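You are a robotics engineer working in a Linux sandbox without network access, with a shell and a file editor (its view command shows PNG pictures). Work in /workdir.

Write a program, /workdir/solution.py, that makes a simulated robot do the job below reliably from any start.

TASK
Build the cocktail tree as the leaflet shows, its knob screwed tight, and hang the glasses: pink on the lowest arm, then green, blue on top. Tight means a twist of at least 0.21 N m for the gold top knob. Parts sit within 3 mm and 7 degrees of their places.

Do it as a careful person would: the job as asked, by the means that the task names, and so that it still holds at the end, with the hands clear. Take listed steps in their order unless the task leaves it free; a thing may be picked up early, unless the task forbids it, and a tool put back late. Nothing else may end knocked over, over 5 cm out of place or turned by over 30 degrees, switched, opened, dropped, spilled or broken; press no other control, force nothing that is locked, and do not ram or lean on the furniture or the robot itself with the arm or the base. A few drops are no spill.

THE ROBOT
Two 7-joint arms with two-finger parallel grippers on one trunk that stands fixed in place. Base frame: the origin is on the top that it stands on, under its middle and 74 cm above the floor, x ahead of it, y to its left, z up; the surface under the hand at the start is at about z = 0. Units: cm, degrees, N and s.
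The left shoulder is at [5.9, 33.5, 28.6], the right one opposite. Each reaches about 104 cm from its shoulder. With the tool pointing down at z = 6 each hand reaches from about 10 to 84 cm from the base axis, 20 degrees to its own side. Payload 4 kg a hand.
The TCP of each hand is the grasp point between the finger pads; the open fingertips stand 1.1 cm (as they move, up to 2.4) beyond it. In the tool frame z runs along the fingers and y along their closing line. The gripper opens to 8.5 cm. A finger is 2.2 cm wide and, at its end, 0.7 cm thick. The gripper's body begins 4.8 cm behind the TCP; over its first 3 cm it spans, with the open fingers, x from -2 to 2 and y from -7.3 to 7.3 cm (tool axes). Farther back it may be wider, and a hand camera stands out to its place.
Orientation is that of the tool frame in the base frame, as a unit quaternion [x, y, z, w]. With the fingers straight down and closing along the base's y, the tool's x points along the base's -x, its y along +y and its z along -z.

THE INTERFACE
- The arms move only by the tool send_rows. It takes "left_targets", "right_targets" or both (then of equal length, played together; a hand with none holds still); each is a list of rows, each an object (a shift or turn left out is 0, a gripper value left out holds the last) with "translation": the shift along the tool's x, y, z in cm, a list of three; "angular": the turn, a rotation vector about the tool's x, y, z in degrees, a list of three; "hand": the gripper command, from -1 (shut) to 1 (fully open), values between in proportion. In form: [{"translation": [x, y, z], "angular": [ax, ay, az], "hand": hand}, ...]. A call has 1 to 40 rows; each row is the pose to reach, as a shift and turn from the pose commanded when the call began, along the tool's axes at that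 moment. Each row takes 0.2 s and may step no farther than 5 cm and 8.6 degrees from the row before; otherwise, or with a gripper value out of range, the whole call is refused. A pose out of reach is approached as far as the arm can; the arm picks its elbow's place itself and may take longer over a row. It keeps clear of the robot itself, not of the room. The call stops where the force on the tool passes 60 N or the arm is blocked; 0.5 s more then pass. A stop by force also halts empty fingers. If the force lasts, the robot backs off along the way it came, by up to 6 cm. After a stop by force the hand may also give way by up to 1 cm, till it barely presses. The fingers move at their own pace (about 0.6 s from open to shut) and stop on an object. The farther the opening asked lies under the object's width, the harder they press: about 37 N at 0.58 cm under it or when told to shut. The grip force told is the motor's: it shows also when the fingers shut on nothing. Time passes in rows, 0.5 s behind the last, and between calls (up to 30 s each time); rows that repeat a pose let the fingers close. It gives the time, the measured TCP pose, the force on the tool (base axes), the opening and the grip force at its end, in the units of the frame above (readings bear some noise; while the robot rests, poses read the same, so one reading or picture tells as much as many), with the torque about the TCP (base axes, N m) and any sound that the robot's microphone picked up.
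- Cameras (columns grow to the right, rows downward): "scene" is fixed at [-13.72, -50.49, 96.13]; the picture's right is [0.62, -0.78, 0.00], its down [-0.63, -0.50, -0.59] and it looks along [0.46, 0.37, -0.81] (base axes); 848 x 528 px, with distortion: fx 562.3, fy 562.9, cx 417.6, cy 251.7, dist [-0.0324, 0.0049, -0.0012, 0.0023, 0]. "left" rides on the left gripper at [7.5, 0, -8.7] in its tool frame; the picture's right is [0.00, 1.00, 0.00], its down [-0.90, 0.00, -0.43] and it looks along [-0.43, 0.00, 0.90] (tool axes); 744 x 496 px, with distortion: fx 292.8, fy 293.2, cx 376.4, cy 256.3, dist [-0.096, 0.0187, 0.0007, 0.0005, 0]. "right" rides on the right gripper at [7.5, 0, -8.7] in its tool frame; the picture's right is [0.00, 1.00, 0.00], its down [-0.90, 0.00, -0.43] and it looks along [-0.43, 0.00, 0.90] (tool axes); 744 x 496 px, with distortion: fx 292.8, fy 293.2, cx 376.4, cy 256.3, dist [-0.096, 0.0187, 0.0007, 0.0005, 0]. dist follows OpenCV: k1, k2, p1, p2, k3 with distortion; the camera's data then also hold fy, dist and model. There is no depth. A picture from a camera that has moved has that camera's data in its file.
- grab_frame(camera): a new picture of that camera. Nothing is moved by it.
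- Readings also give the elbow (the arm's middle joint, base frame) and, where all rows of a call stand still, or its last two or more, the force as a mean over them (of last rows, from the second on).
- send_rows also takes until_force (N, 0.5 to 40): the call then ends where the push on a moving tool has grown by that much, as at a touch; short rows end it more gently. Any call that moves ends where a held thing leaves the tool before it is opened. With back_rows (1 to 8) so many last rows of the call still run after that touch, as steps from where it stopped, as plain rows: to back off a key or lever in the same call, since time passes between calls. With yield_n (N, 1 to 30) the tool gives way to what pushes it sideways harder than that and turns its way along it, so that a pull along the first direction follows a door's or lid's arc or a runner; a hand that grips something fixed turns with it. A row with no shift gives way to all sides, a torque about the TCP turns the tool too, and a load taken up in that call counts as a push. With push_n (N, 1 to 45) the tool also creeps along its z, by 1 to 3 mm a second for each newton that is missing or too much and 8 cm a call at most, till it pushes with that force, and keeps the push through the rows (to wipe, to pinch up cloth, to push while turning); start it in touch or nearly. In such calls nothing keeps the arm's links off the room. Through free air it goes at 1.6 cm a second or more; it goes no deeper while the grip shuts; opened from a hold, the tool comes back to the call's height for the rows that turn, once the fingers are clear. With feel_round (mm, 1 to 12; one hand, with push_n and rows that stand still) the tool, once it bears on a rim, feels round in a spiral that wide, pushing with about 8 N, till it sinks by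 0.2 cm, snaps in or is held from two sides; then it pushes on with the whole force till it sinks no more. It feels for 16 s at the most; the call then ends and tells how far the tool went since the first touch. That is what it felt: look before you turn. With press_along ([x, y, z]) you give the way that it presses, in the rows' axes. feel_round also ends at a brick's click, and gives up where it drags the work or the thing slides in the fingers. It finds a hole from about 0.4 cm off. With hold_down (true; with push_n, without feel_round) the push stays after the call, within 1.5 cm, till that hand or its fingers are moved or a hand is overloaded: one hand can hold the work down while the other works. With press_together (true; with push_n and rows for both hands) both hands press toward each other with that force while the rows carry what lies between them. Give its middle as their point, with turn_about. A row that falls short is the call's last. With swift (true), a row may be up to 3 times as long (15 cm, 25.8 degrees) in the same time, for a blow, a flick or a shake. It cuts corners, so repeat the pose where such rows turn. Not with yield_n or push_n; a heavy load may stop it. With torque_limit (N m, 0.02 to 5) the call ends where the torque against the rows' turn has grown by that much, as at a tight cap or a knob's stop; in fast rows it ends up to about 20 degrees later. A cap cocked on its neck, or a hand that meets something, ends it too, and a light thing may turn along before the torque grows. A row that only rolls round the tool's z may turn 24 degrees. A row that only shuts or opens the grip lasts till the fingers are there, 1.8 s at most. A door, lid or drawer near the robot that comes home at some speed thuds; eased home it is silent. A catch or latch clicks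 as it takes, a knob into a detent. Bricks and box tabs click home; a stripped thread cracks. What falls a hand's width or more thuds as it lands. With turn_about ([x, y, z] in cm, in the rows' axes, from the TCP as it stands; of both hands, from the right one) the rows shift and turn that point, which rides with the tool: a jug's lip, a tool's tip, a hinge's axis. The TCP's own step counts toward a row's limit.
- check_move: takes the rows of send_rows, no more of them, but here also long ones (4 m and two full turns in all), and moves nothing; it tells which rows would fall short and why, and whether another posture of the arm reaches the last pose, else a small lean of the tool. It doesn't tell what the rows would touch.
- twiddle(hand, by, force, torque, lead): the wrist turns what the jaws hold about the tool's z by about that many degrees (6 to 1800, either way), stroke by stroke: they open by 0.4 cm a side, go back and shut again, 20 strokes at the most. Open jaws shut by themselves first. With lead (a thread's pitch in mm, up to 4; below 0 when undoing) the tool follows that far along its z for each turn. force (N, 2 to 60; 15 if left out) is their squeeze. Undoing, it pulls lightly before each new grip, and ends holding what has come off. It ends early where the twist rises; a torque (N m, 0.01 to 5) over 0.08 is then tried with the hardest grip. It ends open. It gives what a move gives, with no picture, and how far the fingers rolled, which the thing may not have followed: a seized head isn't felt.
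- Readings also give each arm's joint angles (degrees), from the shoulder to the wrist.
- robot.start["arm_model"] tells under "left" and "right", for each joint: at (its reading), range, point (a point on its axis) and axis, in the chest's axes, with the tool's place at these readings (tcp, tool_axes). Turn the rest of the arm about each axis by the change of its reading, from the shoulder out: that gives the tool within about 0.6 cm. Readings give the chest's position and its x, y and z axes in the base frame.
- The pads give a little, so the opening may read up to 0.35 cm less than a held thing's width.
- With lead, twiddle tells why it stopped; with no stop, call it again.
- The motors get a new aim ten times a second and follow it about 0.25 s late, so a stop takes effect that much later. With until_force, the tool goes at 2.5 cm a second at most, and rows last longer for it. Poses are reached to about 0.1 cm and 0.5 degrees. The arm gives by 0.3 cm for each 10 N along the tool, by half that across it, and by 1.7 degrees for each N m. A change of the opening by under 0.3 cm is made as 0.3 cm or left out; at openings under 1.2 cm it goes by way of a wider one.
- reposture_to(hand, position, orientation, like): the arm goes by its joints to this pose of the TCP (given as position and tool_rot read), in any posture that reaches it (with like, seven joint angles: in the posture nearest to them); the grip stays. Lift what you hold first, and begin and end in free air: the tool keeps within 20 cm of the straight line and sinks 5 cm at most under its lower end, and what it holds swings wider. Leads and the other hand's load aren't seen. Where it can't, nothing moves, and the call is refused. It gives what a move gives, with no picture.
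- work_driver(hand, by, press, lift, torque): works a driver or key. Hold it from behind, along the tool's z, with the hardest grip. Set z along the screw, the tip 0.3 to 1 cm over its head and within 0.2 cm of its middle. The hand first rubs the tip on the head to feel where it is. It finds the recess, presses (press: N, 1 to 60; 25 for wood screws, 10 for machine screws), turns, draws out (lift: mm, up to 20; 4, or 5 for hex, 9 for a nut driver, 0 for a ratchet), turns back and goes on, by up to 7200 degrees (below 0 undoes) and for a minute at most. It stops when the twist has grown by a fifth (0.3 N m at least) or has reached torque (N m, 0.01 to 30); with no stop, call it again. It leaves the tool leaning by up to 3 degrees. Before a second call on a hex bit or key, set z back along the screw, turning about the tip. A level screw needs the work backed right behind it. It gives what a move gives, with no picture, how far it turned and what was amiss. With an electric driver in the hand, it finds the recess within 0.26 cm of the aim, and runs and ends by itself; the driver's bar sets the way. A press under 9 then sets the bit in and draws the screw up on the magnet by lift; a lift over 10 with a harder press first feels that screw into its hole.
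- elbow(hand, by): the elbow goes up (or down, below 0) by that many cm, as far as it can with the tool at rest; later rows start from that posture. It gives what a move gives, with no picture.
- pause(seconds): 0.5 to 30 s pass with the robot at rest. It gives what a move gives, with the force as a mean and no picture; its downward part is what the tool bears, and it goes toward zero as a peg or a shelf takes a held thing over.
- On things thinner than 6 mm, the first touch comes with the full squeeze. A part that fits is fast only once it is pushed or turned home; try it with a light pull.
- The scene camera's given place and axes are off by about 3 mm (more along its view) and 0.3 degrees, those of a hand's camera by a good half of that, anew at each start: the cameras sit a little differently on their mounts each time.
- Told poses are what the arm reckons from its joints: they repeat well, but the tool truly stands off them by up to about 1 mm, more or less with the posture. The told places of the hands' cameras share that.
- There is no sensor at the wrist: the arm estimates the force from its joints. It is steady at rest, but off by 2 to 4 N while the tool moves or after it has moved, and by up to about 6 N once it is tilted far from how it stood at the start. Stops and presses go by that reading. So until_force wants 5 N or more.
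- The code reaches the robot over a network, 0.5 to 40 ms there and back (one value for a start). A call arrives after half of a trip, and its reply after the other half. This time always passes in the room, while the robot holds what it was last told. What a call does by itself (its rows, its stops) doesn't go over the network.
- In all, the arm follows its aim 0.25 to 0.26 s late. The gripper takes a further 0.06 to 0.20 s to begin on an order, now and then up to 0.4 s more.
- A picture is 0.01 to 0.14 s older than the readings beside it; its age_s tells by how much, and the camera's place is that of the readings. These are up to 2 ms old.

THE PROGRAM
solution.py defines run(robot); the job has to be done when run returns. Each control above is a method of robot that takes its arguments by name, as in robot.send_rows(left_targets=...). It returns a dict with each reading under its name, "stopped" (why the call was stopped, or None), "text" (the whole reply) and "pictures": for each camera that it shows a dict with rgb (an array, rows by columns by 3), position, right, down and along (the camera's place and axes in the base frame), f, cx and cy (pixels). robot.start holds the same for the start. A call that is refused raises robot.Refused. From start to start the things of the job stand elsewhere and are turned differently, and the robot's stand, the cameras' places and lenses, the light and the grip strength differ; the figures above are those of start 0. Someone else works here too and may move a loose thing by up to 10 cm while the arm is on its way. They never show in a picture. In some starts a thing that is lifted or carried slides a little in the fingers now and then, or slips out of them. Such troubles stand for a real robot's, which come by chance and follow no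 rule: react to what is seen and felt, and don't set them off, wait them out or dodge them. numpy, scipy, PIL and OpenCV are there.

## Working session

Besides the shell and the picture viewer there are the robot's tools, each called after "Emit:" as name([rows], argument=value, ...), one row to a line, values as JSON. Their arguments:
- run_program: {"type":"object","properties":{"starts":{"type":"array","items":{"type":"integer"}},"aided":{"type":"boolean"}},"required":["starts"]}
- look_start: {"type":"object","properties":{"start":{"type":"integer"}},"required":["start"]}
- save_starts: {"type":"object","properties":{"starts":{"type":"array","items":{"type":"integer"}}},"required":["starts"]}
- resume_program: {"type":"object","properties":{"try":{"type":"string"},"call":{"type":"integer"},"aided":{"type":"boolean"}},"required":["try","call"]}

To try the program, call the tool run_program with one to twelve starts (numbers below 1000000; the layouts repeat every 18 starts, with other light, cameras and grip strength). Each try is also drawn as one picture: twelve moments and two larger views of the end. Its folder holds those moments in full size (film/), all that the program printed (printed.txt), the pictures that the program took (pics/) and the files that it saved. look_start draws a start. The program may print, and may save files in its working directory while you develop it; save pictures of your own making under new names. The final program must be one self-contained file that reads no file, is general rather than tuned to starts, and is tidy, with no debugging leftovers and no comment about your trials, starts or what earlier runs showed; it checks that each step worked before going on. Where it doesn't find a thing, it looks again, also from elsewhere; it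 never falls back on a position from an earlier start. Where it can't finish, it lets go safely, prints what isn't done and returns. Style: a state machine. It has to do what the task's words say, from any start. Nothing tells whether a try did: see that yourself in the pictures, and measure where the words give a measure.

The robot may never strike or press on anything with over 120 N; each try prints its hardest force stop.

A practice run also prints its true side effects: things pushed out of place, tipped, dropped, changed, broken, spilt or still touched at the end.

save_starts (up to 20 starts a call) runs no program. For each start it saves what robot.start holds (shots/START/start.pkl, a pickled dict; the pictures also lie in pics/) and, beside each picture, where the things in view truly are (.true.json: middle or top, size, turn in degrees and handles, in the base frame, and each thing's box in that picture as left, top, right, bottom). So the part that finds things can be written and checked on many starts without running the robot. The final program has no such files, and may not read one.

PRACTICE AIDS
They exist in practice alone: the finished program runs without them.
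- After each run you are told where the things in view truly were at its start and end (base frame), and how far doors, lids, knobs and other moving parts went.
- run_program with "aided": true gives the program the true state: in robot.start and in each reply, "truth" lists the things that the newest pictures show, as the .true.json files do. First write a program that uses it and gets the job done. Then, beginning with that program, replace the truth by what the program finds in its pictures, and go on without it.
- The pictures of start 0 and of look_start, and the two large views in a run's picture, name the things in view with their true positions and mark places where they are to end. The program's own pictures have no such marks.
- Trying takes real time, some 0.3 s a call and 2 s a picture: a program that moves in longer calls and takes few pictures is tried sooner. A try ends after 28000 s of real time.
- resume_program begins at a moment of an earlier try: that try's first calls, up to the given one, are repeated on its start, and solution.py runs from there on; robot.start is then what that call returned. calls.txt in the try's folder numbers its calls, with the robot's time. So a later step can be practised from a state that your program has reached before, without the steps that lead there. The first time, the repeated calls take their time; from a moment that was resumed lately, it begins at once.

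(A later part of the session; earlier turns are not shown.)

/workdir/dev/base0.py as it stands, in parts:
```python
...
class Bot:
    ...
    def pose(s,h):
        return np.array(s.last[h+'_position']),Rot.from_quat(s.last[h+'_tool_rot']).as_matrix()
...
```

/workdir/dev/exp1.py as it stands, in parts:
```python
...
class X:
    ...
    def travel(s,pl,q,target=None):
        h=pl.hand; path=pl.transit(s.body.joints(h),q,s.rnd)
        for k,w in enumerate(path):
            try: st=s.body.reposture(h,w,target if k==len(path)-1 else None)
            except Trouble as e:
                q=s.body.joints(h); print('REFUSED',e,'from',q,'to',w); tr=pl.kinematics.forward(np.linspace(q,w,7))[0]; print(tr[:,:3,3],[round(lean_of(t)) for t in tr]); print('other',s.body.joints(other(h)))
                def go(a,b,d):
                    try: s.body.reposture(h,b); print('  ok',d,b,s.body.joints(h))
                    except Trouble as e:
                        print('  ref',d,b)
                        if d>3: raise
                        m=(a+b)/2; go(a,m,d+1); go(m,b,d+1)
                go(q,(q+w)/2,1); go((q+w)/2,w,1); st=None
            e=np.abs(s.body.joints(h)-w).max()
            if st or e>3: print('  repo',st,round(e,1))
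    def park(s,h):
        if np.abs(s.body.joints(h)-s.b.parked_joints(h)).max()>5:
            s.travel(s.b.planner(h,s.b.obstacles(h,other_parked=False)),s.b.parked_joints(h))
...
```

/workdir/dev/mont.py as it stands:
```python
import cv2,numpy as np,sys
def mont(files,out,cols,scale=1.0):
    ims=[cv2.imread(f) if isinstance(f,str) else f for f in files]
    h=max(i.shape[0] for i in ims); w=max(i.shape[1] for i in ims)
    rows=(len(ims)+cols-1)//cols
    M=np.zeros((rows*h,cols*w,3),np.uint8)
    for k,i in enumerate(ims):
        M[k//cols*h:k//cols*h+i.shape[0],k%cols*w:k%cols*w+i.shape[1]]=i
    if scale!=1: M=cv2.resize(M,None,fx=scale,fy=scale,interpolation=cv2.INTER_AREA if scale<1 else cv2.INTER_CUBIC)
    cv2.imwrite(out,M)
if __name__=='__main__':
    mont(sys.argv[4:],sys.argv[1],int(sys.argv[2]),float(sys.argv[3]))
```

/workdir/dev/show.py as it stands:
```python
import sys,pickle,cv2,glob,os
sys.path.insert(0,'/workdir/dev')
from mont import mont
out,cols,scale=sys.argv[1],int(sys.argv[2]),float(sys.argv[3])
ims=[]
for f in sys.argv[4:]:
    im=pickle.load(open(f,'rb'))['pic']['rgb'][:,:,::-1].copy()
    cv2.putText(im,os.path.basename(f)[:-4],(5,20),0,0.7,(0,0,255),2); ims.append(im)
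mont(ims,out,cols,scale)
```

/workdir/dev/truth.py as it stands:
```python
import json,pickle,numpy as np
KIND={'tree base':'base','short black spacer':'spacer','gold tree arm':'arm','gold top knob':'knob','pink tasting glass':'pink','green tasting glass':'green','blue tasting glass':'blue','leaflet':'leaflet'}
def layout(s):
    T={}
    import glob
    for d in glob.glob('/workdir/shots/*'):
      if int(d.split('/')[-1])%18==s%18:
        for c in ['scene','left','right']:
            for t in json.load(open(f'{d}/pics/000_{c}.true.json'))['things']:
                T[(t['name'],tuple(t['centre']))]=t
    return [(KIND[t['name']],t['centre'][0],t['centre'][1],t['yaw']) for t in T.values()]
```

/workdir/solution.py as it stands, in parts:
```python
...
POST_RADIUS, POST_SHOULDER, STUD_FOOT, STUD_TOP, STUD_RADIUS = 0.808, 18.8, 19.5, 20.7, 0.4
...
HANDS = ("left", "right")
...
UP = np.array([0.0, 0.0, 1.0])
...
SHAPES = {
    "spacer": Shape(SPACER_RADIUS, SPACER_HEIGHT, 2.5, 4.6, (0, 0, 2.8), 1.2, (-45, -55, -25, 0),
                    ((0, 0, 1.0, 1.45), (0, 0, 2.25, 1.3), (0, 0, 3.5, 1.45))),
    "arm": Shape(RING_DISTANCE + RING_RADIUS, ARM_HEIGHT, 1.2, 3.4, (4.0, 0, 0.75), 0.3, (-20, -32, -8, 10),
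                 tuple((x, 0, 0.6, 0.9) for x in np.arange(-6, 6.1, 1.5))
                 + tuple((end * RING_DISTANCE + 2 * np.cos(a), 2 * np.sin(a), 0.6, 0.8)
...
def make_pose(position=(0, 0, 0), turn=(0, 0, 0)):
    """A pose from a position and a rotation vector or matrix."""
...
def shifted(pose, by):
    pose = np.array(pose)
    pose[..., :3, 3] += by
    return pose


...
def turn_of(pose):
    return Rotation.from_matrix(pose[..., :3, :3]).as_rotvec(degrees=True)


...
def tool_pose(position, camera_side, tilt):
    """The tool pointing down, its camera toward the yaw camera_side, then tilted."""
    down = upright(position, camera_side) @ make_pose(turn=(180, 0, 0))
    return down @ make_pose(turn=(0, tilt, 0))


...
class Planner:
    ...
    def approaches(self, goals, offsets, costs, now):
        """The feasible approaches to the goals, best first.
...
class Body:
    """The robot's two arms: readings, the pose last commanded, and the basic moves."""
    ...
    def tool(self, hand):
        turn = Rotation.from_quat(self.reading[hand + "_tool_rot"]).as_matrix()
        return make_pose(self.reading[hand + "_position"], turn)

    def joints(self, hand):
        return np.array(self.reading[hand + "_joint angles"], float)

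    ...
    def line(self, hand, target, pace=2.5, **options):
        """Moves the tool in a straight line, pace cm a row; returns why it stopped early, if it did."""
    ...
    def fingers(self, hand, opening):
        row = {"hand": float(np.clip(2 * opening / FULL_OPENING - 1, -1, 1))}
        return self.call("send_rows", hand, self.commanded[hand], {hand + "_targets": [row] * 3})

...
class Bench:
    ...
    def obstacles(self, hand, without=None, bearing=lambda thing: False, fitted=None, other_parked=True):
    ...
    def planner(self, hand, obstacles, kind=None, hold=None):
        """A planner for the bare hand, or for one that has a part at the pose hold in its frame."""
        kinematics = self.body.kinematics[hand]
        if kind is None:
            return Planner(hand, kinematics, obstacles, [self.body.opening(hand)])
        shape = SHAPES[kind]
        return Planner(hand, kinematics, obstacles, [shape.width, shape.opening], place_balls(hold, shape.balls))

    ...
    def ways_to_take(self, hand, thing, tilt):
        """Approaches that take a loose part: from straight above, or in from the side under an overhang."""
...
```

View /workdir/pics/m1.png

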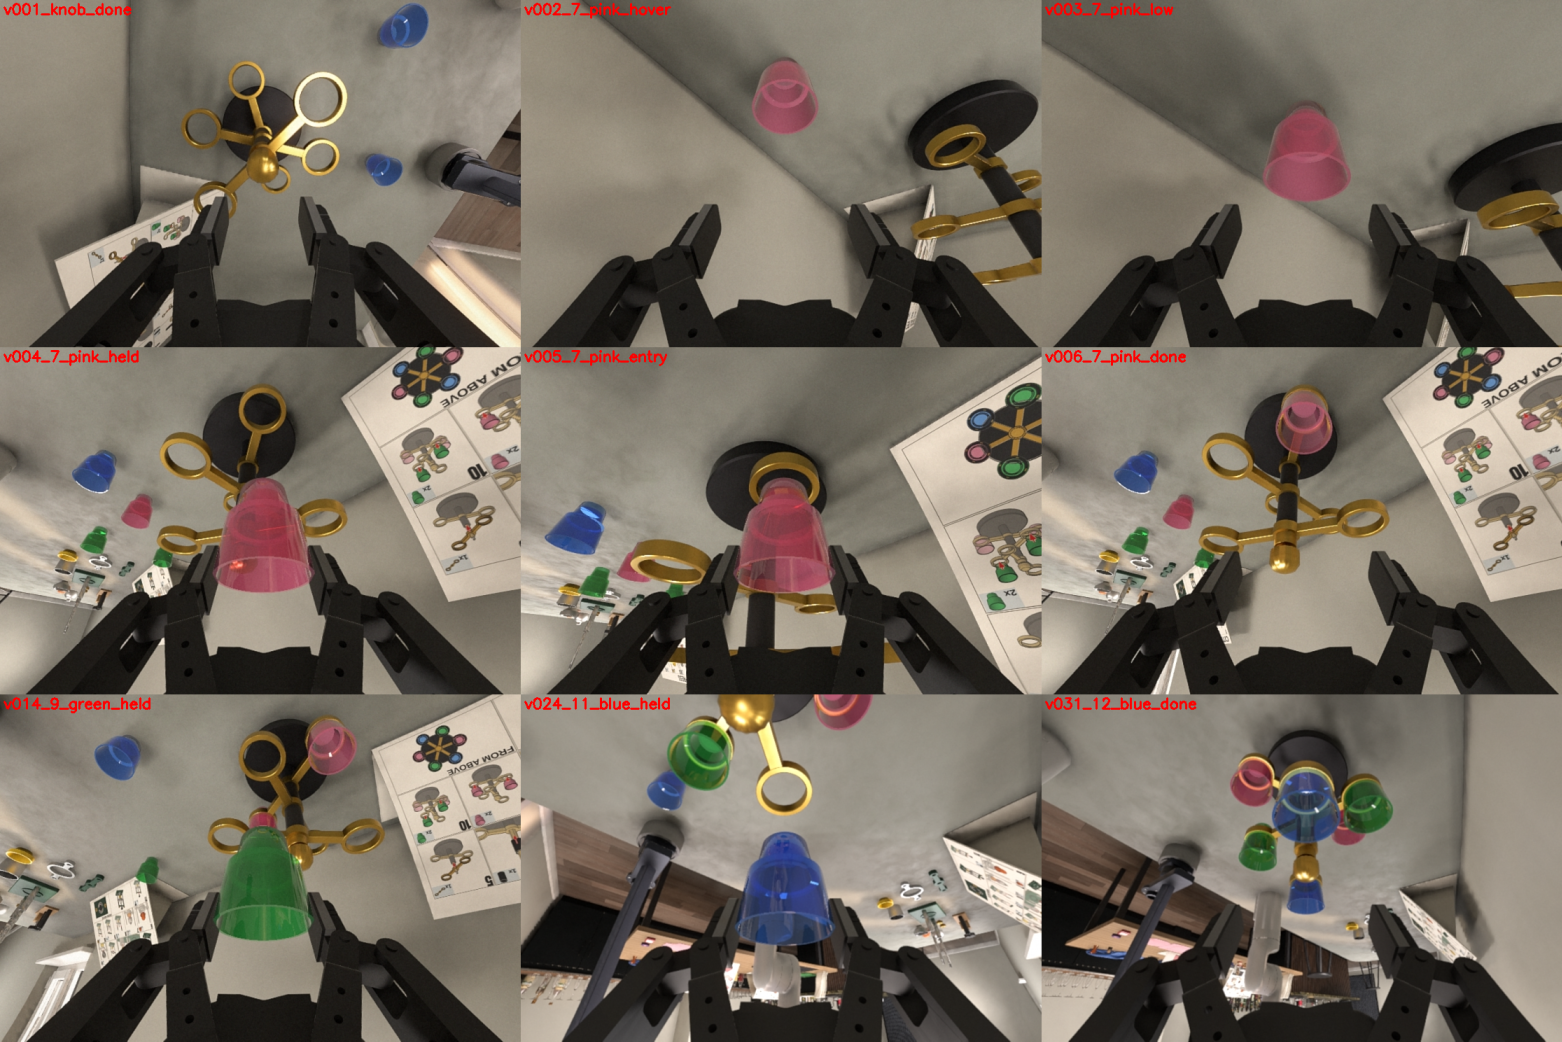

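View /workdir/pics/m2.png

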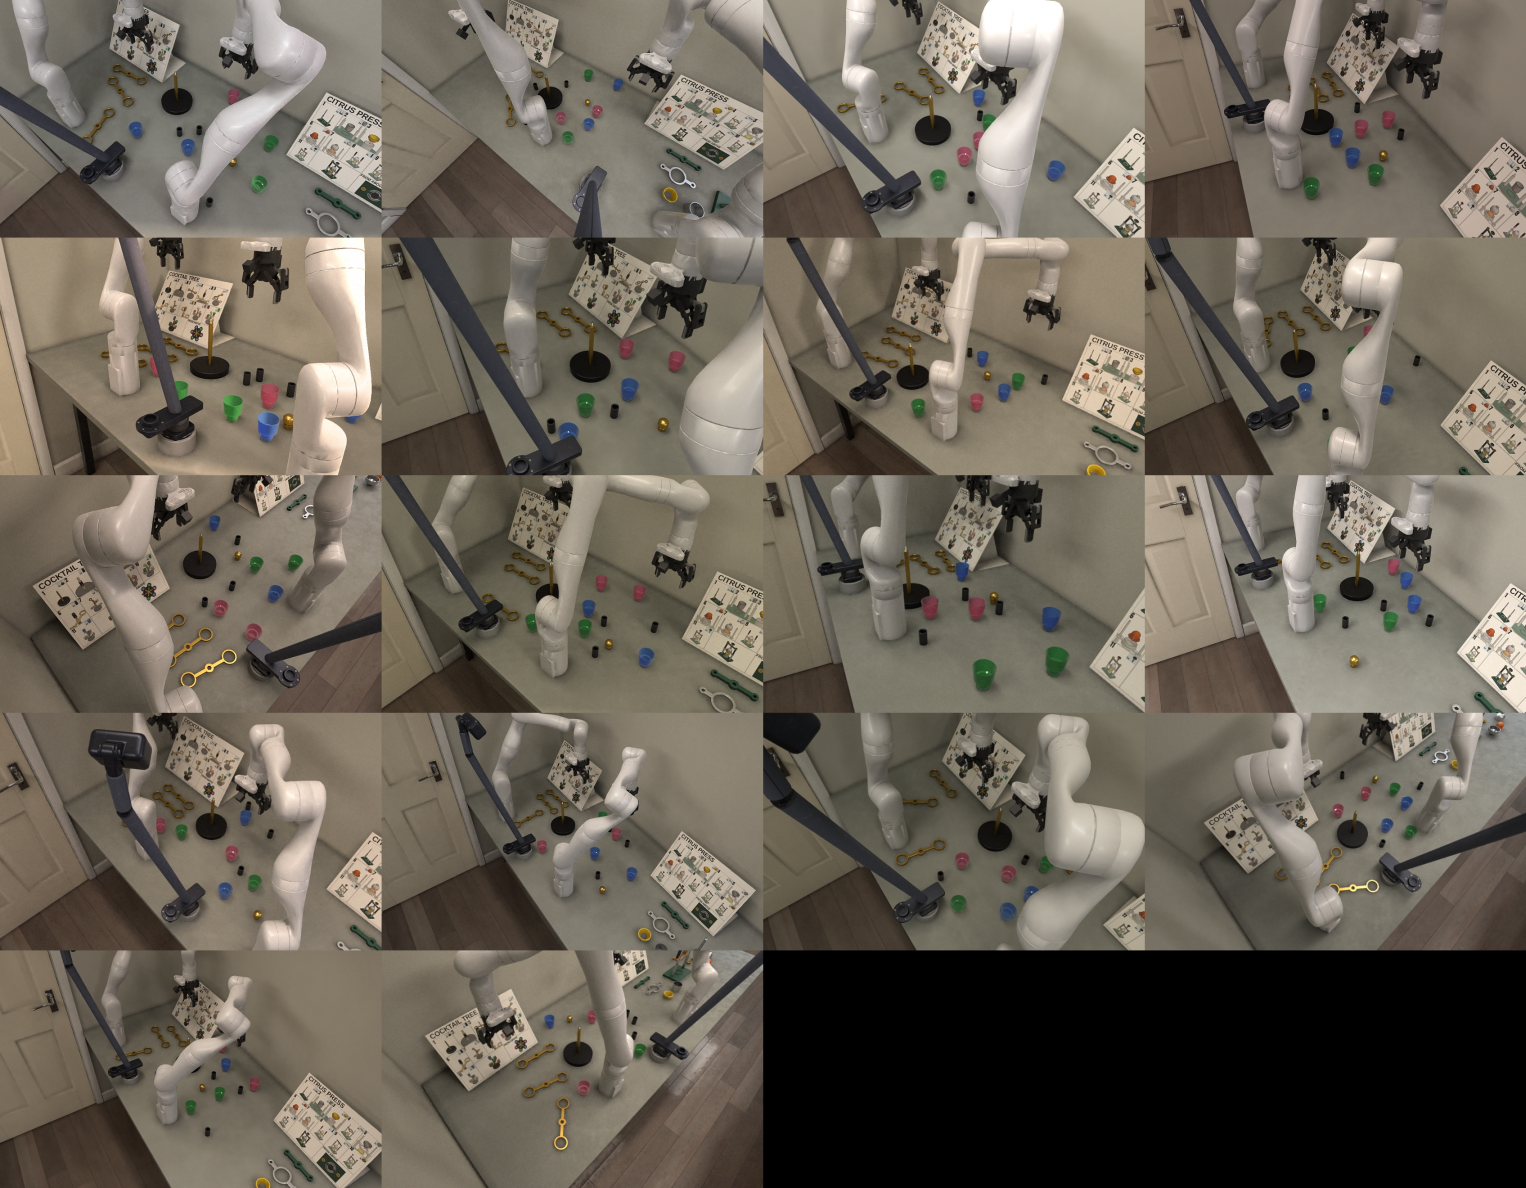

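```bash
cd /workdir && python3 - <<'EOF'
import pickle,sys,numpy as np
sys.path.insert(0,'dev')
from truth import *
for s in range(18):
    st=pickle.load(open(f'shots/{s}/start.pkl','rb'))
    L=layout(s); P=np.array([t[1:3] for t in L if t[0]!='leaflet'])
    print(s,st['left_position'],st['left_tool_rot'],st['left_elbow'],st['right_position'],st['right_elbow'],'base',[t[1:] for t in L if t[0]=='base'],'lf',[t[1:] for t in L if t[0]=='leaflet'],P.min(0),P.max(0),len(P))
print(st.keys()); print(st['pictures']['left'].keys())
EOF
```

```text
0 [41.44, 19.91, 26.5] [0.0, 1.0, 0.0, 0.0] [16.8, 35.6, 69.18] [49.74, -21.97, 30.4] [25.9, -42.3, 64.5] base [(42.7, 1.9, -1.0)] lf [(57.8, 36.9, -91.0)] [  9.5 -49.3] [59.3 33.6] 14
1 [16.81, 66.17, 34.73] [0.002, 1.0, -0.001, -0.001] [7.7, 36.51, 70.5] [37.33, 4.77, 33.19] [16.9, -18.99, 66.71] base [(26.5, 45.5, -85.0)] lf [(53.9, -28.0, -90.0)] [ 5.9 16.8] [56.5 75.4] 14
2 [42.41, 62.1, 28.33] [0.0, 1.0, -0.001, 0.0] [20.5, 41.0, 67.21] [37.58, 0.69, 29.87] [17.02, -22.09, 67.7] base [(25.8, 20.9, 66.0)] lf [(58.4, 54.2, -91.0)] [  7.6 -22.4] [51.4 53.6] 14
3 [54.26, 2.94, 28.45] [0.0, 1.0, 0.0, 0.0] [30.2, 23.1, 61.59] [47.96, -39.92, 33.83] [22.38, -21.5, 65.6] base [(24.7, -7.7, 94.0)] lf [(57.7, 18.8, -86.0)] [ 10.8 -45.2] [53.7 17.8] 13
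4 [45.18, 55.31, 34.07] [0.0, 1.0, 0.0, 0.0] [21.09, 35.27, 67.76] [37.52, 2.95, 31.97] [16.9, -20.38, 67.2] base [(36.6, 22.9, 101.0)] lf [(58.9, 57.6, -89.0)] [ 12.8 -27.3] [43.7 52.3] 14
5 [40.66, 47.68, 30.69] [0.001, 1.0, 0.001, -0.001] [15.6, 30.42, 69.5] [37.19, 5.77, 33.79] [17.71, -18.81, 66.5] base [(29.6, 31.8, -14.0)] lf [(57.7, 62.3, -86.0)] [  5.6 -11.9] [56.4 63.3] 14
6 [45.27, 8.2, 27.98] [-0.001, 1.0, 0.0, 0.0] [22.9, 28.9, 66.89] [52.47, -44.21, 30.35] [26.79, -26.29, 64.6] base [(19.4, -2.6, -171.0)] lf [(59.5, 23.9, -90.0)] [  5.1 -50.9] [54.5 26.6] 13
7 [45.95, 42.61, 34.46] [0.0, 1.0, 0.0, 0.0] [16.31, 33.0, 69.41] [37.49, -2.99, 34.53] [15.4, -25.19, 68.8] base [(20.0, 23.7, -6.0)] lf [(58.0, 52.6, -90.0)] [ 10.9 -20.1] [63.5 50.8] 14
8 [46.04, 0.93, 35.95] [-0.001, 1.0, -0.001, 0.0] [27.89, 26.49, 63.9] [45.94, -37.87, 28.97] [18.7, -24.09, 67.7] base [(48.3, -16.7, -85.0)] lf [(58.7, 22.0, -93.0)] [ 10.  -45.6] [60.1 17.4] 14
9 [46.06, -0.21, 35.93] [-0.001, 1.0, 0.0, 0.001] [28.1, 25.51, 63.59] [44.29, -52.45, 29.72] [20.41, -33.33, 68.12] base [(31.4, -6.1, 91.0)] lf [(58.1, 25.3, -89.0), (58.9, -83.0, -90.0)] [ 11.1 -57.3] [56.9 22. ] 14
10 [54.37, -0.1, 28.02] [0.0, 1.0, 0.0, 0.0] [30.81, 20.71, 60.31] [42.53, -43.96, 30.15] [15.6, -29.9, 69.4] base [(17.5, -16.8, -12.0)] lf [(58.4, 12.5, -91.0)] [ 12.9 -69. ] [51.1  7.3] 14
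11 [37.63, -0.65, 27.33] [-0.001, 1.0, -0.001, 0.0] [18.5, 22.63, 67.39] [40.38, -49.77, 28.96] [15.49, -33.11, 69.62] base [(35.4, -24.3, 50.0)] lf [(58.9, 13.0, -90.0)] [ 11.5 -59.9] [57.3 13.1] 13
12 [42.33, 62.2, 30.77] [0.0, 1.0, 0.0, 0.0] [20.59, 40.19, 67.4] [37.26, 5.11, 30.98] [18.02, -19.29, 66.49] base [(36.5, 23.9, 7.0)] lf [(57.4, 52.0, -89.0)] [ 14.7 -20.5] [58.7 58.6] 14
13 [44.98, 9.22, 28.81] [0.0, 1.0, 0.0, -0.001] [22.59, 30.1, 67.1] [46.34, -28.41, 33.37] [22.01, -48.31, 64.4] base [(30.3, 5.3, 55.0)] lf [(57.0, 31.2, -90.0)] [  9.7 -47.4] [52.9 29.6] 13
14 [39.61, 23.29, 28.89] [0.0, 1.0, 0.0, -0.001] [12.01, 34.1, 70.21] [37.26, -5.09, 33.24] [15.51, -27.3, 69.2] base [(41.6, 10.0, 33.0)] lf [(59.3, 43.4, -91.0)] [  9.8 -31.4] [56.  50.1] 14
15 [44.97, 9.45, 28.29] [-0.001, 1.0, 0.0, -0.002] [22.39, 29.7, 67.21] [45.4, -29.89, 30.87] [22.5, -51.4, 62.71] base [(26.5, -2.0, -90.0)] lf [(53.5, 25.9, -90.0)] [  7.3 -50.5] [56.8 27.1] 14
16 [44.57, 11.33, 29.53] [0.0, 1.0, -0.001, 0.0] [22.99, 33.3, 67.1] [47.39, -26.66, 27.71] [26.12, -49.62, 61.69] base [(33.5, -6.3, -125.0)] lf [(58.3, 20.5, -90.0)] [  9.7 -51.8] [56.6 23.6] 14
17 [40.17, 60.77, 28.25] [0.0, 1.0, 0.0, 0.0] [17.2, 41.31, 68.3] [37.14, 5.91, 31.63] [17.31, -18.2, 66.3] base [(29.5, 29.6, -169.0)] lf [(59.4, 60.2, -89.0)] [  7.6 -11.5] [54.7 60. ] 14
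dict_keys(['stopped', 'text', 'time_s', 'left_position', 'left_tool_rot', 'left_force', 'left_wrist_torque', 'left_finger_gap', 'left_finger_force', 'left_joint angles', 'left_elbow', 'right_position', 'right_tool_rot', 'right_force', 'right_wrist_torque', 'right_finger_gap', 'right_finger_force', 'right_joint angles', 'right_elbow', 'chest position', 'chest axes', 'pictures', 'arm_model'])
dict_keys(['position', 'right', 'down', 'along', 'f', 'cx', 'cy', 'fy', 'dist', 'model', 'age_s', 'rgb'])
```

```bash
cd /workdir && cat > dev/run3.py <<'EOF'

def run(robot):
    import json,time
    seen={}
    def add(T):
        for t in T or []: seen[t['name'],tuple(t['centre'])]=t
    add(robot.start['truth'])
    body=Body(robot); n=[0]
    def snap(c,name):
        r=robot.grab_frame(camera=c); n[0]+=1; add(r.get('truth'))
        pickle.dump(dict(pic=r['pictures'][c],truth=r.get('truth'),reading={k:v for k,v in body.reading.items() if k not in('pictures','truth')},cam=c),open(f'v{n[0]:03d}_{name}_{c}.pkl','wb'))
    pickle.dump(dict(robot.start),open('start.pkl','wb'))
    def both(targets):
        rows={}
        for h,t in targets.items():
            st=np.linalg.inv(body.tool(h))@t
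            rows[h+'_targets']=[dict(translation=(st[:3,3]*k/10).tolist(),angular=(turn_of(st)*k/10).tolist()) for k in range(1,11)]
        body.reading=robot.send_rows(**rows); body.commanded={h:body.tool(h) for h in HANDS}
        print([(body.tool(h)[:3,3],body.joints(h),body.reading[h+'_elbow']) for h in HANDS],body.reading['stopped'])
    both({h:shifted(body.tool(h),(0,0,50-body.tool(h)[2,3])) for h in HANDS})
    for c in ('left','right','scene'): snap(c,'A')
    both({h:shifted(body.tool(h),(min(0,27-body.tool(h)[0,3]),0,0)) for h in HANDS})
    for c in ('left','right','scene'): snap(c,'B')
    robot.start=dict(body.reading,arm_model=robot.start['arm_model'],truth=list(seen.values()))
    json.dump(list(seen.values()),open('truth.json','w'))
    x=X(robot); x.body=x.b.body=body; b=x.b
    for h in HANDS: x.park(h)
    snap('scene','P')
    ways=[]
    for h in HANDS:
        goals=[tool_pose(b.base.pose[:3,3]+(0,0,POST_SHOULDER+8),side,0)@make_pose((-7.5,0,8.7)) for side in range(0,360,30)]
        ways+=b.planner(h,b.obstacles(h)).approaches(goals,[np.outer((3,6,12),UP)]*12,np.zeros(12),body.joints(h))[:1]
    a=min(ways,key=lambda w:w.cost); h=a.hand
    x.travel(b.planner(h,b.obstacles(h)),a.joints,a.waypoints[0]); snap(h,'posthigh')
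    body.line(h,a.waypoints[3]); snap(h,'post'); body.line(h,a.waypoints[0])
    for kind,tilt in (('spacer',-45),('arm',-20),('knob',0),('pink',-30),('green',-30),('blue',-30)):
        ways=[w for t in b.loose if t.kind==kind for w in b.ways_to_take(h,t,tilt)[:1]]
        if not ways: continue
        a=min(ways,key=lambda w:w.cost); body.fingers(h,SHAPES[kind].opening)
        x.travel(b.planner(h,b.obstacles(h)),a.joints,a.waypoints[0]); snap(h,kind+'_hover')
    print('done',body.reading['time_s'])
EOF
cat src/[123]*.py dev/exp1.py dev/run3.py > solution.py
```

```text
(no output)
```

Emit:
run_program(starts=[18,19,20,21,22,23], aided=true)

```text
start 18: the program ran to its end; ended at 77 s after 38 calls; force stops 0; side effects: none; picture: runs/011_start18/film.png
truly, at the start (base frame, cm): tree base middle [42.7, 1.8, 10.3], turned -1.0 degrees; short black spacer middle [35.6, -16.9, 2.3], turned -168.0 degrees; gold tree arm middle [9.5, 20.8, 0.6], turned 14.0 degrees; pink tasting glass middle [59.3, -19.0, 3.3], turned -126.0 degrees; pink tasting glass middle [34.6, -26.3, 3.3], turned 53.0 degrees; gold tree arm middle [30.5, 28.7, 0.6], turned -106.0 degrees; green tasting glass middle [28.9, -49.3, 3.3], turned -100.0 degrees; green tasting glass middle [47.4, -44.5, 3.3], turned -173.0 degrees; short black spacer middle [29.6, -10.6, 2.3], turned -100.0 degrees; gold tree arm middle [41.3, 33.6, 0.6], turned -85.0 degrees; blue tasting glass middle [24.9, -19.1, 3.3], turned -158.0 degrees; blue tasting glass middle [17.8, 3.6, 3.3], turned -120.0 degrees; gold top knob middle [31.9, -36.4, 2.2], turned 70.0 degrees; leaflet middle [57.8, 36.9, 13.3], turned -91.0 degrees
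truly, at the end (base frame, cm): tree base middle [42.7, 1.8, 10.3], turned -1.0 degrees; short black spacer middle [35.6, -16.9, 2.3], turned -168.0 degrees; gold tree arm middle [9.5, 20.8, 0.6], turned 14.0 degrees; pink tasting glass middle [59.3, -19.0, 3.3], turned -126.0 degrees; pink tasting glass middle [34.6, -26.3, 3.3], turned 53.0 degrees; short black spacer middle [13.0, -38.5, 2.3], turned 26.0 degrees; gold tree arm middle [30.5, 28.7, 0.6], turned -106.0 degrees; green tasting glass middle [28.9, -49.3, 3.3], turned -100.0 degrees; green tasting glass middle [47.4, -44.5, 3.3], turned -173.0 degrees; short black spacer middle [29.6, -10.6, 2.3], turned -100.0 degrees; gold tree arm middle [41.3, 33.6, 0.6], turned -85.0 degrees; blue tasting glass middle [24.9, -19.1, 3.3], turned -158.0 degrees; blue tasting glass middle [17.8, 3.6, 3.3], turned -120.0 degrees; gold top knob middle [31.9, -36.4, 2.2], turned 70.0 degrees
[(array([43.1 , 15.89, 50.02]), array([  4.7,  19.3, -35.5,  50.4,  12. , 113.2, 146.1]), [19.48, 32.5, 68.42]), (array([ 52.84, -25.14,  49.16]), array([  0.5,  29.2, -24.1,  34.9,  12.9, 117.5, 164.2]), [26.29, -33.39, 65.5])] None
[(array([26.99, 15.92, 49.92]), array([ -1.3,  -3.4, -35.9,  73.6,  -2.1, 109.1, 144.7]), [3.11, 33.6, 70.59]), (array([ 26.92, -25.13,  49.13]), array([-11.8, -10.9, -22.5,  80.9,  -4.4, 108.9, 168.1]), [-2.11, -31.9, 69.9])] None
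  repo None 8.8
  repo None 11.0
  repo None 4.8
  repo None 3.9
done 76.8

start 19: the program ran to its end; ended at 65 s after 35 calls; force stops 0; side effects: none; picture: runs/011_start19/film.png
truly, at the start (base frame, cm): tree base middle [26.5, 45.5, 10.3], turned -85.0 degrees; short black spacer middle [27.1, 57.3, 2.3], turned 172.0 degrees; gold tree arm middle [7.0, 59.3, 0.6], turned -132.0 degrees; pink tasting glass middle [18.3, 30.7, 3.3], turned -10.0 degrees; pink tasting glass middle [33.1, 17.4, 3.3], turned -33.0 degrees; short black spacer middle [5.9, 46.0, 2.3], turned 11.0 degrees; gold tree arm middle [24.5, 75.4, 0.6], turned -78.0 degrees; green tasting glass middle [11.5, 21.1, 3.3], turned 141.0 degrees; green tasting glass middle [52.2, 35.4, 3.3], turned 101.0 degrees; short black spacer middle [39.8, 43.2, 2.3], turned -93.0 degrees; gold tree arm middle [36.6, 71.7, 0.6], turned -87.0 degrees; blue tasting glass middle [23.7, 16.8, 3.3], turned -164.0 degrees; blue tasting glass middle [56.5, 17.1, 3.3], turned 130.0 degrees; gold top knob middle [36.3, 25.3, 2.2], turned -124.0 degrees; leaflet middle [53.9, -28.0, 13.3], turned -90.0 degrees; leaflet middle [53.5, 83.8, 13.3], turned -90.0 degrees
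truly, at the end (base frame, cm): tree base middle [26.5, 45.5, 10.3], turned -85.0 degrees; short black spacer middle [27.1, 57.3, 2.3], turned 172.0 degrees; gold tree arm middle [7.0, 59.3, 0.6], turned -132.0 degrees; pink tasting glass middle [18.3, 30.7, 3.3], turned -10.0 degrees; pink tasting glass middle [33.1, 17.4, 3.3], turned -33.0 degrees; short black spacer middle [5.9, 46.0, 2.3], turned 11.0 degrees; gold tree arm middle [24.5, 75.4, 0.6], turned -78.0 degrees; green tasting glass middle [11.5, 21.1, 3.3], turned 141.0 degrees; green tasting glass middle [52.2, 35.4, 3.3], turned 101.0 degrees; short black spacer middle [39.8, 43.2, 2.3], turned -93.0 degrees; gold tree arm middle [36.6, 71.7, 0.6], turned -87.0 degrees; blue tasting glass middle [23.7, 16.8, 3.3], turned -164.0 degrees; blue tasting glass middle [56.5, 17.1, 3.3], turned 130.0 degrees; gold top knob middle [36.3, 25.3, 2.2], turned -124.0 degrees
[(array([43.35, 48.77, 49.98]), array([  -5.6,   16.1,   28.6,   53. ,   -8.3,  112.5, -150. ]), [17.79, 34.8, 68.91]), (array([37.57,  1.3 , 49.88]), array([ 47.3,  26.5,   0.3,  35.8,  -0.2, 117.7, 132.9]), [19.09, -19.6, 66.2])] None
[(array([27.09, 48.78, 50.01]), array([  -4.3,   -6.2,   27.7,   76. ,    2.9,  109.3, -147.2]), [1.71, 33.3, 70.4]), (array([27.01,  1.25, 50.04]), array([ 56.3,  15.3,  -3.3,  52.7,   1. , 112. , 121. ]), [12.6, -24.1, 69.21])] None
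  repo None 3.6
  repo None 10.1
  repo None 14.0
  repo None 9.4
done 64.6

start 20: the program ran to its end; ended at 60 s after 36 calls; force stops 0; side effects: none; picture: runs/011_start20/film.png
truly, at the start (base frame, cm): tree base middle [25.8, 20.9, 10.3], turned 66.0 degrees; short black spacer middle [46.1, 15.3, 2.3], turned 1.0 degrees; gold tree arm middle [7.6, 53.6, 0.6], turned 166.0 degrees; pink tasting glass middle [27.0, 0.8, 3.3], turned 141.0 degrees; pink tasting glass middle [36.2, 3.3, 3.3], turned -4.0 degrees; short black spacer middle [32.4, -14.8, 2.3], turned -157.0 degrees; gold tree arm middle [30.0, 46.7, 0.6], turned -73.0 degrees; green tasting glass middle [13.8, -2.0, 3.3], turned -11.0 degrees; green tasting glass middle [45.1, 8.5, 3.3], turned 151.0 degrees; short black spacer middle [19.8, -12.7, 2.3], turned 174.0 degrees; gold tree arm middle [42.6, 49.7, 0.6], turned -94.0 degrees; blue tasting glass middle [49.6, -22.4, 3.3], turned 160.0 degrees; blue tasting glass middle [51.4, 23.0, 3.3], turned 69.0 degrees; gold top knob middle [42.6, -5.1, 2.2], turned -115.0 degrees; leaflet middle [58.4, 54.2, 13.3], turned -91.0 degrees
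truly, at the end (base frame, cm): tree base middle [25.8, 20.9, 10.3], turned 66.0 degrees; short black spacer middle [46.1, 15.3, 2.3], turned 1.0 degrees; gold tree arm middle [7.6, 53.6, 0.6], turned 166.0 degrees; pink tasting glass middle [27.0, 0.8, 3.3], turned 141.0 degrees; pink tasting glass middle [36.2, 3.3, 3.3], turned -4.0 degrees; short black spacer middle [32.4, -14.8, 2.3], turned -157.0 degrees; gold tree arm middle [30.0, 46.7, 0.6], turned -73.0 degrees; green tasting glass middle [13.8, -2.0, 3.3], turned -11.0 degrees; green tasting glass middle [45.1, 8.5, 3.3], turned 151.0 degrees; short black spacer middle [19.8, -12.7, 2.3], turned 174.0 degrees; gold tree arm middle [42.6, 49.7, 0.6], turned -94.0 degrees; blue tasting glass middle [49.6, -22.4, 3.3], turned 160.0 degrees; blue tasting glass middle [51.4, 23.0, 3.3], turned 69.0 degrees; gold top knob middle [42.6, -5.1, 2.2], turned -115.0 degrees; leaflet middle [58.4, 54.2, 13.3], turned -91.0 degrees
[(array([46.84, 50.55, 49.96]), array([  -6.5,   23.4,   35.8,   43.5,  -15. ,  116.4, -146.7]), [22.9, 35.58, 67.1]), (array([37.61,  0.14, 49.97]), array([ 47.2,  24.8,   2.3,  38.4,  -1.1, 116.7, 134.5]), [18.41, -20.41, 66.8])] None
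[(array([26.98, 50.5 , 49.96]), array([  -0.4,   -5.4,   34.6,   75.1,    3.1,  109.1, -144.1]), [2.4, 33.59, 70.48]), (array([26.98,  0.14, 50.04]), array([ 58.2,  13.6,   1. ,  54.9,  -0.2, 111.4, 122.8]), [11.69, -24.89, 69.51])] None
  repo None 8.2
  repo None 15.1
  repo None 3.4
done 59.5

start 21: the program ran to its end; ended at 58 s after 32 calls; force stops 0; side effects: none; picture: runs/011_start21/film.png
truly, at the start (base frame, cm): tree base middle [24.7, -7.7, 10.3], turned 94.0 degrees; short black spacer middle [12.9, -19.3, 2.3], turned -129.0 degrees; gold tree arm middle [19.9, 13.6, 0.6], turned -108.0 degrees; pink tasting glass middle [39.1, -21.6, 3.3], turned -117.0 degrees; pink tasting glass middle [52.2, -20.3, 3.3], turned 179.0 degrees; short black spacer middle [53.7, -28.6, 2.3], turned -67.0 degrees; gold tree arm middle [32.9, 16.2, 0.6], turned -86.0 degrees; green tasting glass middle [10.8, -43.0, 3.3], turned -137.0 degrees; green tasting glass middle [33.5, -45.2, 3.3], turned -32.0 degrees; short black spacer middle [44.5, -6.2, 2.3], turned -105.0 degrees; gold tree arm middle [41.8, 17.8, 0.6], turned -91.0 degrees; blue tasting glass middle [29.4, -35.0, 3.3], turned -140.0 degrees; blue tasting glass middle [27.5, -22.8, 3.3], turned -29.0 degrees; gold top knob middle [41.5, -36.5, 2.2], turned 80.0 degrees; leaflet middle [57.7, 18.8, 13.3], turned -86.0 degrees
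truly, at the end (base frame, cm): tree base middle [24.7, -7.7, 10.3], turned 94.0 degrees; short black spacer middle [12.9, -19.3, 2.3], turned -129.0 degrees; gold tree arm middle [19.9, 13.6, 0.6], turned -108.0 degrees; pink tasting glass middle [39.1, -21.6, 3.3], turned -117.0 degrees; pink tasting glass middle [52.2, -20.3, 3.3], turned 179.0 degrees; short black spacer middle [53.7, -28.6, 2.3], turned -67.0 degrees; green tasting glass middle [10.8, -43.0, 3.3], turned -137.0 degrees; green tasting glass middle [33.5, -45.2, 3.3], turned -32.0 degrees; short black spacer middle [44.5, -6.2, 2.3], turned -105.0 degrees; gold tree arm middle [41.8, 17.8, 0.6], turned -91.0 degrees; blue tasting glass middle [29.4, -35.0, 3.3], turned -140.0 degrees; blue tasting glass middle [27.5, -22.8, 3.3], turned -29.0 degrees; gold top knob middle [41.5, -36.5, 2.2], turned 80.0 degrees
[(array([45.75,  3.96, 48.56]), array([ 35.6,  30.2,  -1. ,  32.3,   0.5, 117.1, 143.7]), [23.5, 21.1, 65.0]), (array([ 52.28, -38.53,  49.95]), array([  -7. ,   26.4,    0.1,   35.8,   -0.1,  117.6, -172.9]), [24.5, -35.8, 66.3])] None
[(array([27.  ,  3.9 , 48.52]), array([ 47.8,   7.8,  -8. ,  65.3,   1.4, 106.5, 124.7]), [10.21, 29.2, 70.3]), (array([ 27.05, -38.55,  50.1 ]), array([ -11.2,  -10.7,    2.8,   80. ,    0.5,  110.5, -165.8]), [-1.71, -32.0, 69.9])] None
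  repo None 3.5
  repo None 4.0
  repo None 3.1
  repo None 3.0
done 57.9

start 22: the program ran to its end; ended at 76 s after 40 calls; force stops 0; side effects: none; picture: runs/011_start22/film.png
truly, at the start (base frame, cm): tree base middle [36.6, 22.9, 10.3], turned 101.0 degrees; short black spacer middle [38.2, 6.6, 2.3], turned 79.0 degrees; gold tree arm middle [17.1, 52.3, 0.6], turned 108.0 degrees; pink tasting glass middle [19.5, 32.7, 3.3], turned 18.0 degrees; pink tasting glass middle [32.0, -6.6, 3.3], turned 53.0 degrees; short black spacer middle [42.7, -7.9, 2.3], turned -113.0 degrees; gold tree arm middle [30.4, 47.9, 0.6], turned -82.0 degrees; green tasting glass middle [12.8, 13.4, 3.3], turned 149.0 degrees; green tasting glass middle [18.6, -3.2, 3.3], turned 35.0 degrees; short black spacer middle [43.6, 5.0, 2.3], turned -129.0 degrees; gold tree arm middle [41.8, 46.5, 0.6], turned 90.0 degrees; blue tasting glass middle [43.7, -27.3, 3.3], turned 93.0 degrees; blue tasting glass middle [18.8, -15.0, 3.3], turned 175.0 degrees; gold top knob middle [27.2, -16.4, 2.2], turned -94.0 degrees; leaflet middle [58.9, 57.6, 13.3], turned -89.0 degrees
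truly, at the end (base frame, cm): tree base middle [36.6, 22.9, 10.3], turned 101.0 degrees; short black spacer middle [38.2, 6.6, 2.3], turned 79.0 degrees; gold tree arm middle [17.1, 52.3, 0.6], turned 108.0 degrees; pink tasting glass middle [19.5, 32.7, 3.3], turned 18.0 degrees; pink tasting glass middle [32.0, -6.6, 3.3], turned 53.0 degrees; short black spacer middle [42.7, -7.9, 2.3], turned -113.0 degrees; gold tree arm middle [30.4, 47.9, 0.6], turned -82.0 degrees; green tasting glass middle [12.8, 13.4, 3.3], turned 149.0 degrees; green tasting glass middle [18.6, -3.2, 3.3], turned 35.0 degrees; short black spacer middle [43.6, 5.0, 2.3], turned -129.0 degrees; gold tree arm middle [41.8, 46.5, 0.6], turned 90.0 degrees; blue tasting glass middle [43.7, -27.3, 3.3], turned 93.0 degrees; blue tasting glass middle [18.8, -15.0, 3.3], turned 175.0 degrees; gold top knob middle [27.2, -16.4, 2.2], turned -94.0 degrees; leaflet middle [58.9, -53.0, 13.3], turned -90.0 degrees; green yoke middle [42.5, -56.0, 0.7], turned -90.0 degrees
[(array([42.21, 46.32, 49.98]), array([  10.2,   14.4,   46.5,   57.5,  -11.2,  112. , -148.9]), [16.89, 31.8, 69.22]), (array([37.13,  5.64, 48.33]), array([ 50.6,  31.1,  -1.3,  31.2,   0.8, 117.6, 128.7]), [20.21, -16.59, 64.59])] None
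[(array([27.07, 46.28, 49.98]), array([  17.9,  -10.4,   38. ,   77.9,    6.7,  110. , -158. ]), [-0.59, 35.81, 69.99]), (array([26.98,  5.69, 48.32]), array([ 59.2,  20.4,  -4.1,  48.8,   1.6, 110.7, 117.5]), [13.89, -20.68, 67.99])] None
  repo None 8.2
  repo None 3.0
  repo None 3.9
done 76.2

start 23: the program ran to its end; ended at 50 s after 32 calls; force stops 0; side effects: none; picture: runs/011_start23/film.png
truly, at the start (base frame, cm): tree base middle [29.6, 31.8, 10.3], turned -14.0 degrees; short black spacer middle [25.4, 9.4, 2.3], turned 11.0 degrees; gold tree arm middle [7.7, 50.1, 0.6], turned -64.0 degrees; pink tasting glass middle [44.7, 31.2, 3.3], turned 20.0 degrees; pink tasting glass middle [56.4, 17.0, 3.3], turned -84.0 degrees; short black spacer middle [39.4, -11.9, 2.3], turned -77.0 degrees; gold tree arm middle [29.2, 63.3, 0.6], turned 101.0 degrees; green tasting glass middle [17.7, 14.2, 3.3], turned 72.0 degrees; green tasting glass middle [46.9, -3.3, 3.3], turned -176.0 degrees; short black spacer middle [5.6, 13.4, 2.3], turned -32.0 degrees; gold tree arm middle [40.1, 60.6, 0.6], turned -80.0 degrees; blue tasting glass middle [8.0, 6.8, 3.3], turned 174.0 degrees; blue tasting glass middle [33.5, 13.4, 3.3], turned 124.0 degrees; gold top knob middle [35.6, -1.4, 2.2], turned -20.0 degrees; leaflet middle [57.7, 62.3, 13.3], turned -86.0 degrees
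truly, at the end (base frame, cm): tree base middle [29.6, 31.8, 10.3], turned -14.0 degrees; short black spacer middle [25.4, 9.4, 2.3], turned 11.0 degrees; gold tree arm middle [7.7, 50.1, 0.6], turned -64.0 degrees; pink tasting glass middle [44.7, 31.2, 3.3], turned 20.0 degrees; pink tasting glass middle [56.4, 17.0, 3.3], turned -84.0 degrees; short black spacer middle [39.4, -11.9, 2.3], turned -77.0 degrees; gold tree arm middle [29.2, 63.3, 0.6], turned 101.0 degrees; green tasting glass middle [17.7, 14.2, 3.3], turned 72.0 degrees; green tasting glass middle [46.9, -3.3, 3.3], turned -176.0 degrees; short black spacer middle [5.6, 13.4, 2.3], turned -32.0 degrees; gold tree arm middle [40.1, 60.6, 0.6], turned -80.0 degrees; blue tasting glass middle [8.0, 6.8, 3.3], turned 174.0 degrees; blue tasting glass middle [33.5, 13.4, 3.3], turned 124.0 degrees; gold top knob middle [35.6, -1.4, 2.2], turned -20.0 degrees
[(array([46.79, 58.84, 49.06]), array([ -32.2,   29. ,    0.8,   33.2,   -0.4,  117.7, -147.3]), [23.01, 44.31, 65.4]), (array([37.38,  3.31, 49.83]), array([ 51.5,  27.6,   7.3,  34. ,  -4.3, 117.1, 133. ]), [18.61, -18.01, 65.81])] None
[(array([44.79, 58.88, 49.03]), array([ -33.4,   25.6,    1. ,   39.1,   -0.5,  115.3, -145.9]), [20.91, 43.52, 66.49]), (array([37.38,  3.32, 49.81]), array([ 51.5,  27.6,   7.3,  34. ,  -4.4, 117.1, 133. ]), [18.61, -18.01, 65.81])] None
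  repo None 10.5
  repo None 10.2
done 49.7
```

```bash
cd /workdir; ls runs; for d in runs/011_*; do stat -c '%y %n' $d/v001* $d/film.png; done
```

```text
002_start0
003_start0
004_start0
005_start0
006_start0
007_start0
008_start0
009_start0
010_start0
011_start18
011_start19
011_start20
011_start21
011_start22
011_start23
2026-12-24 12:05:41.961817568 +0000 runs/011_start18/v001_A_left.pkl
1970-01-01 00:00:00.000000000 +0000 runs/011_start18/film.png
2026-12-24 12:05:35.540275991 +0000 runs/011_start19/v001_A_left.pkl
1970-01-01 00:00:00.000000000 +0000 runs/011_start19/film.png
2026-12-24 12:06:11.165369587 +0000 runs/011_start20/v001_A_left.pkl
1970-01-01 00:00:00.000000000 +0000 runs/011_start20/film.png
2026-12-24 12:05:44.078844302 +0000 runs/011_start21/v001_A_left.pkl
1970-01-01 00:00:00.000000000 +0000 runs/011_start21/film.png
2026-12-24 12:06:07.341023505 +0000 runs/011_start22/v001_A_left.pkl
1970-01-01 00:00:00.000000000 +0000 runs/011_start22/film.png
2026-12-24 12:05:38.775229458 +0000 runs/011_start23/v001_A_left.pkl
1970-01-01 00:00:00.000000000 +0000 runs/011_start23/film.png
```

```bash
cd /workdir && sed -i 's/(0,0,50-body/(0,0,46-body/; s/^        print(\[(body.tool.*$//' dev/run3.py && sed -i "s/if st or e>3: print/if st or e>16: print/" dev/exp1.py && cat src/[123]*.py dev/exp1.py dev/run3.py > solution.py; python3 dev/show.py pics/m1.png 3 0.7 runs/011_start20/v00[1-9]*.pkl
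```

```text
(no output)
```

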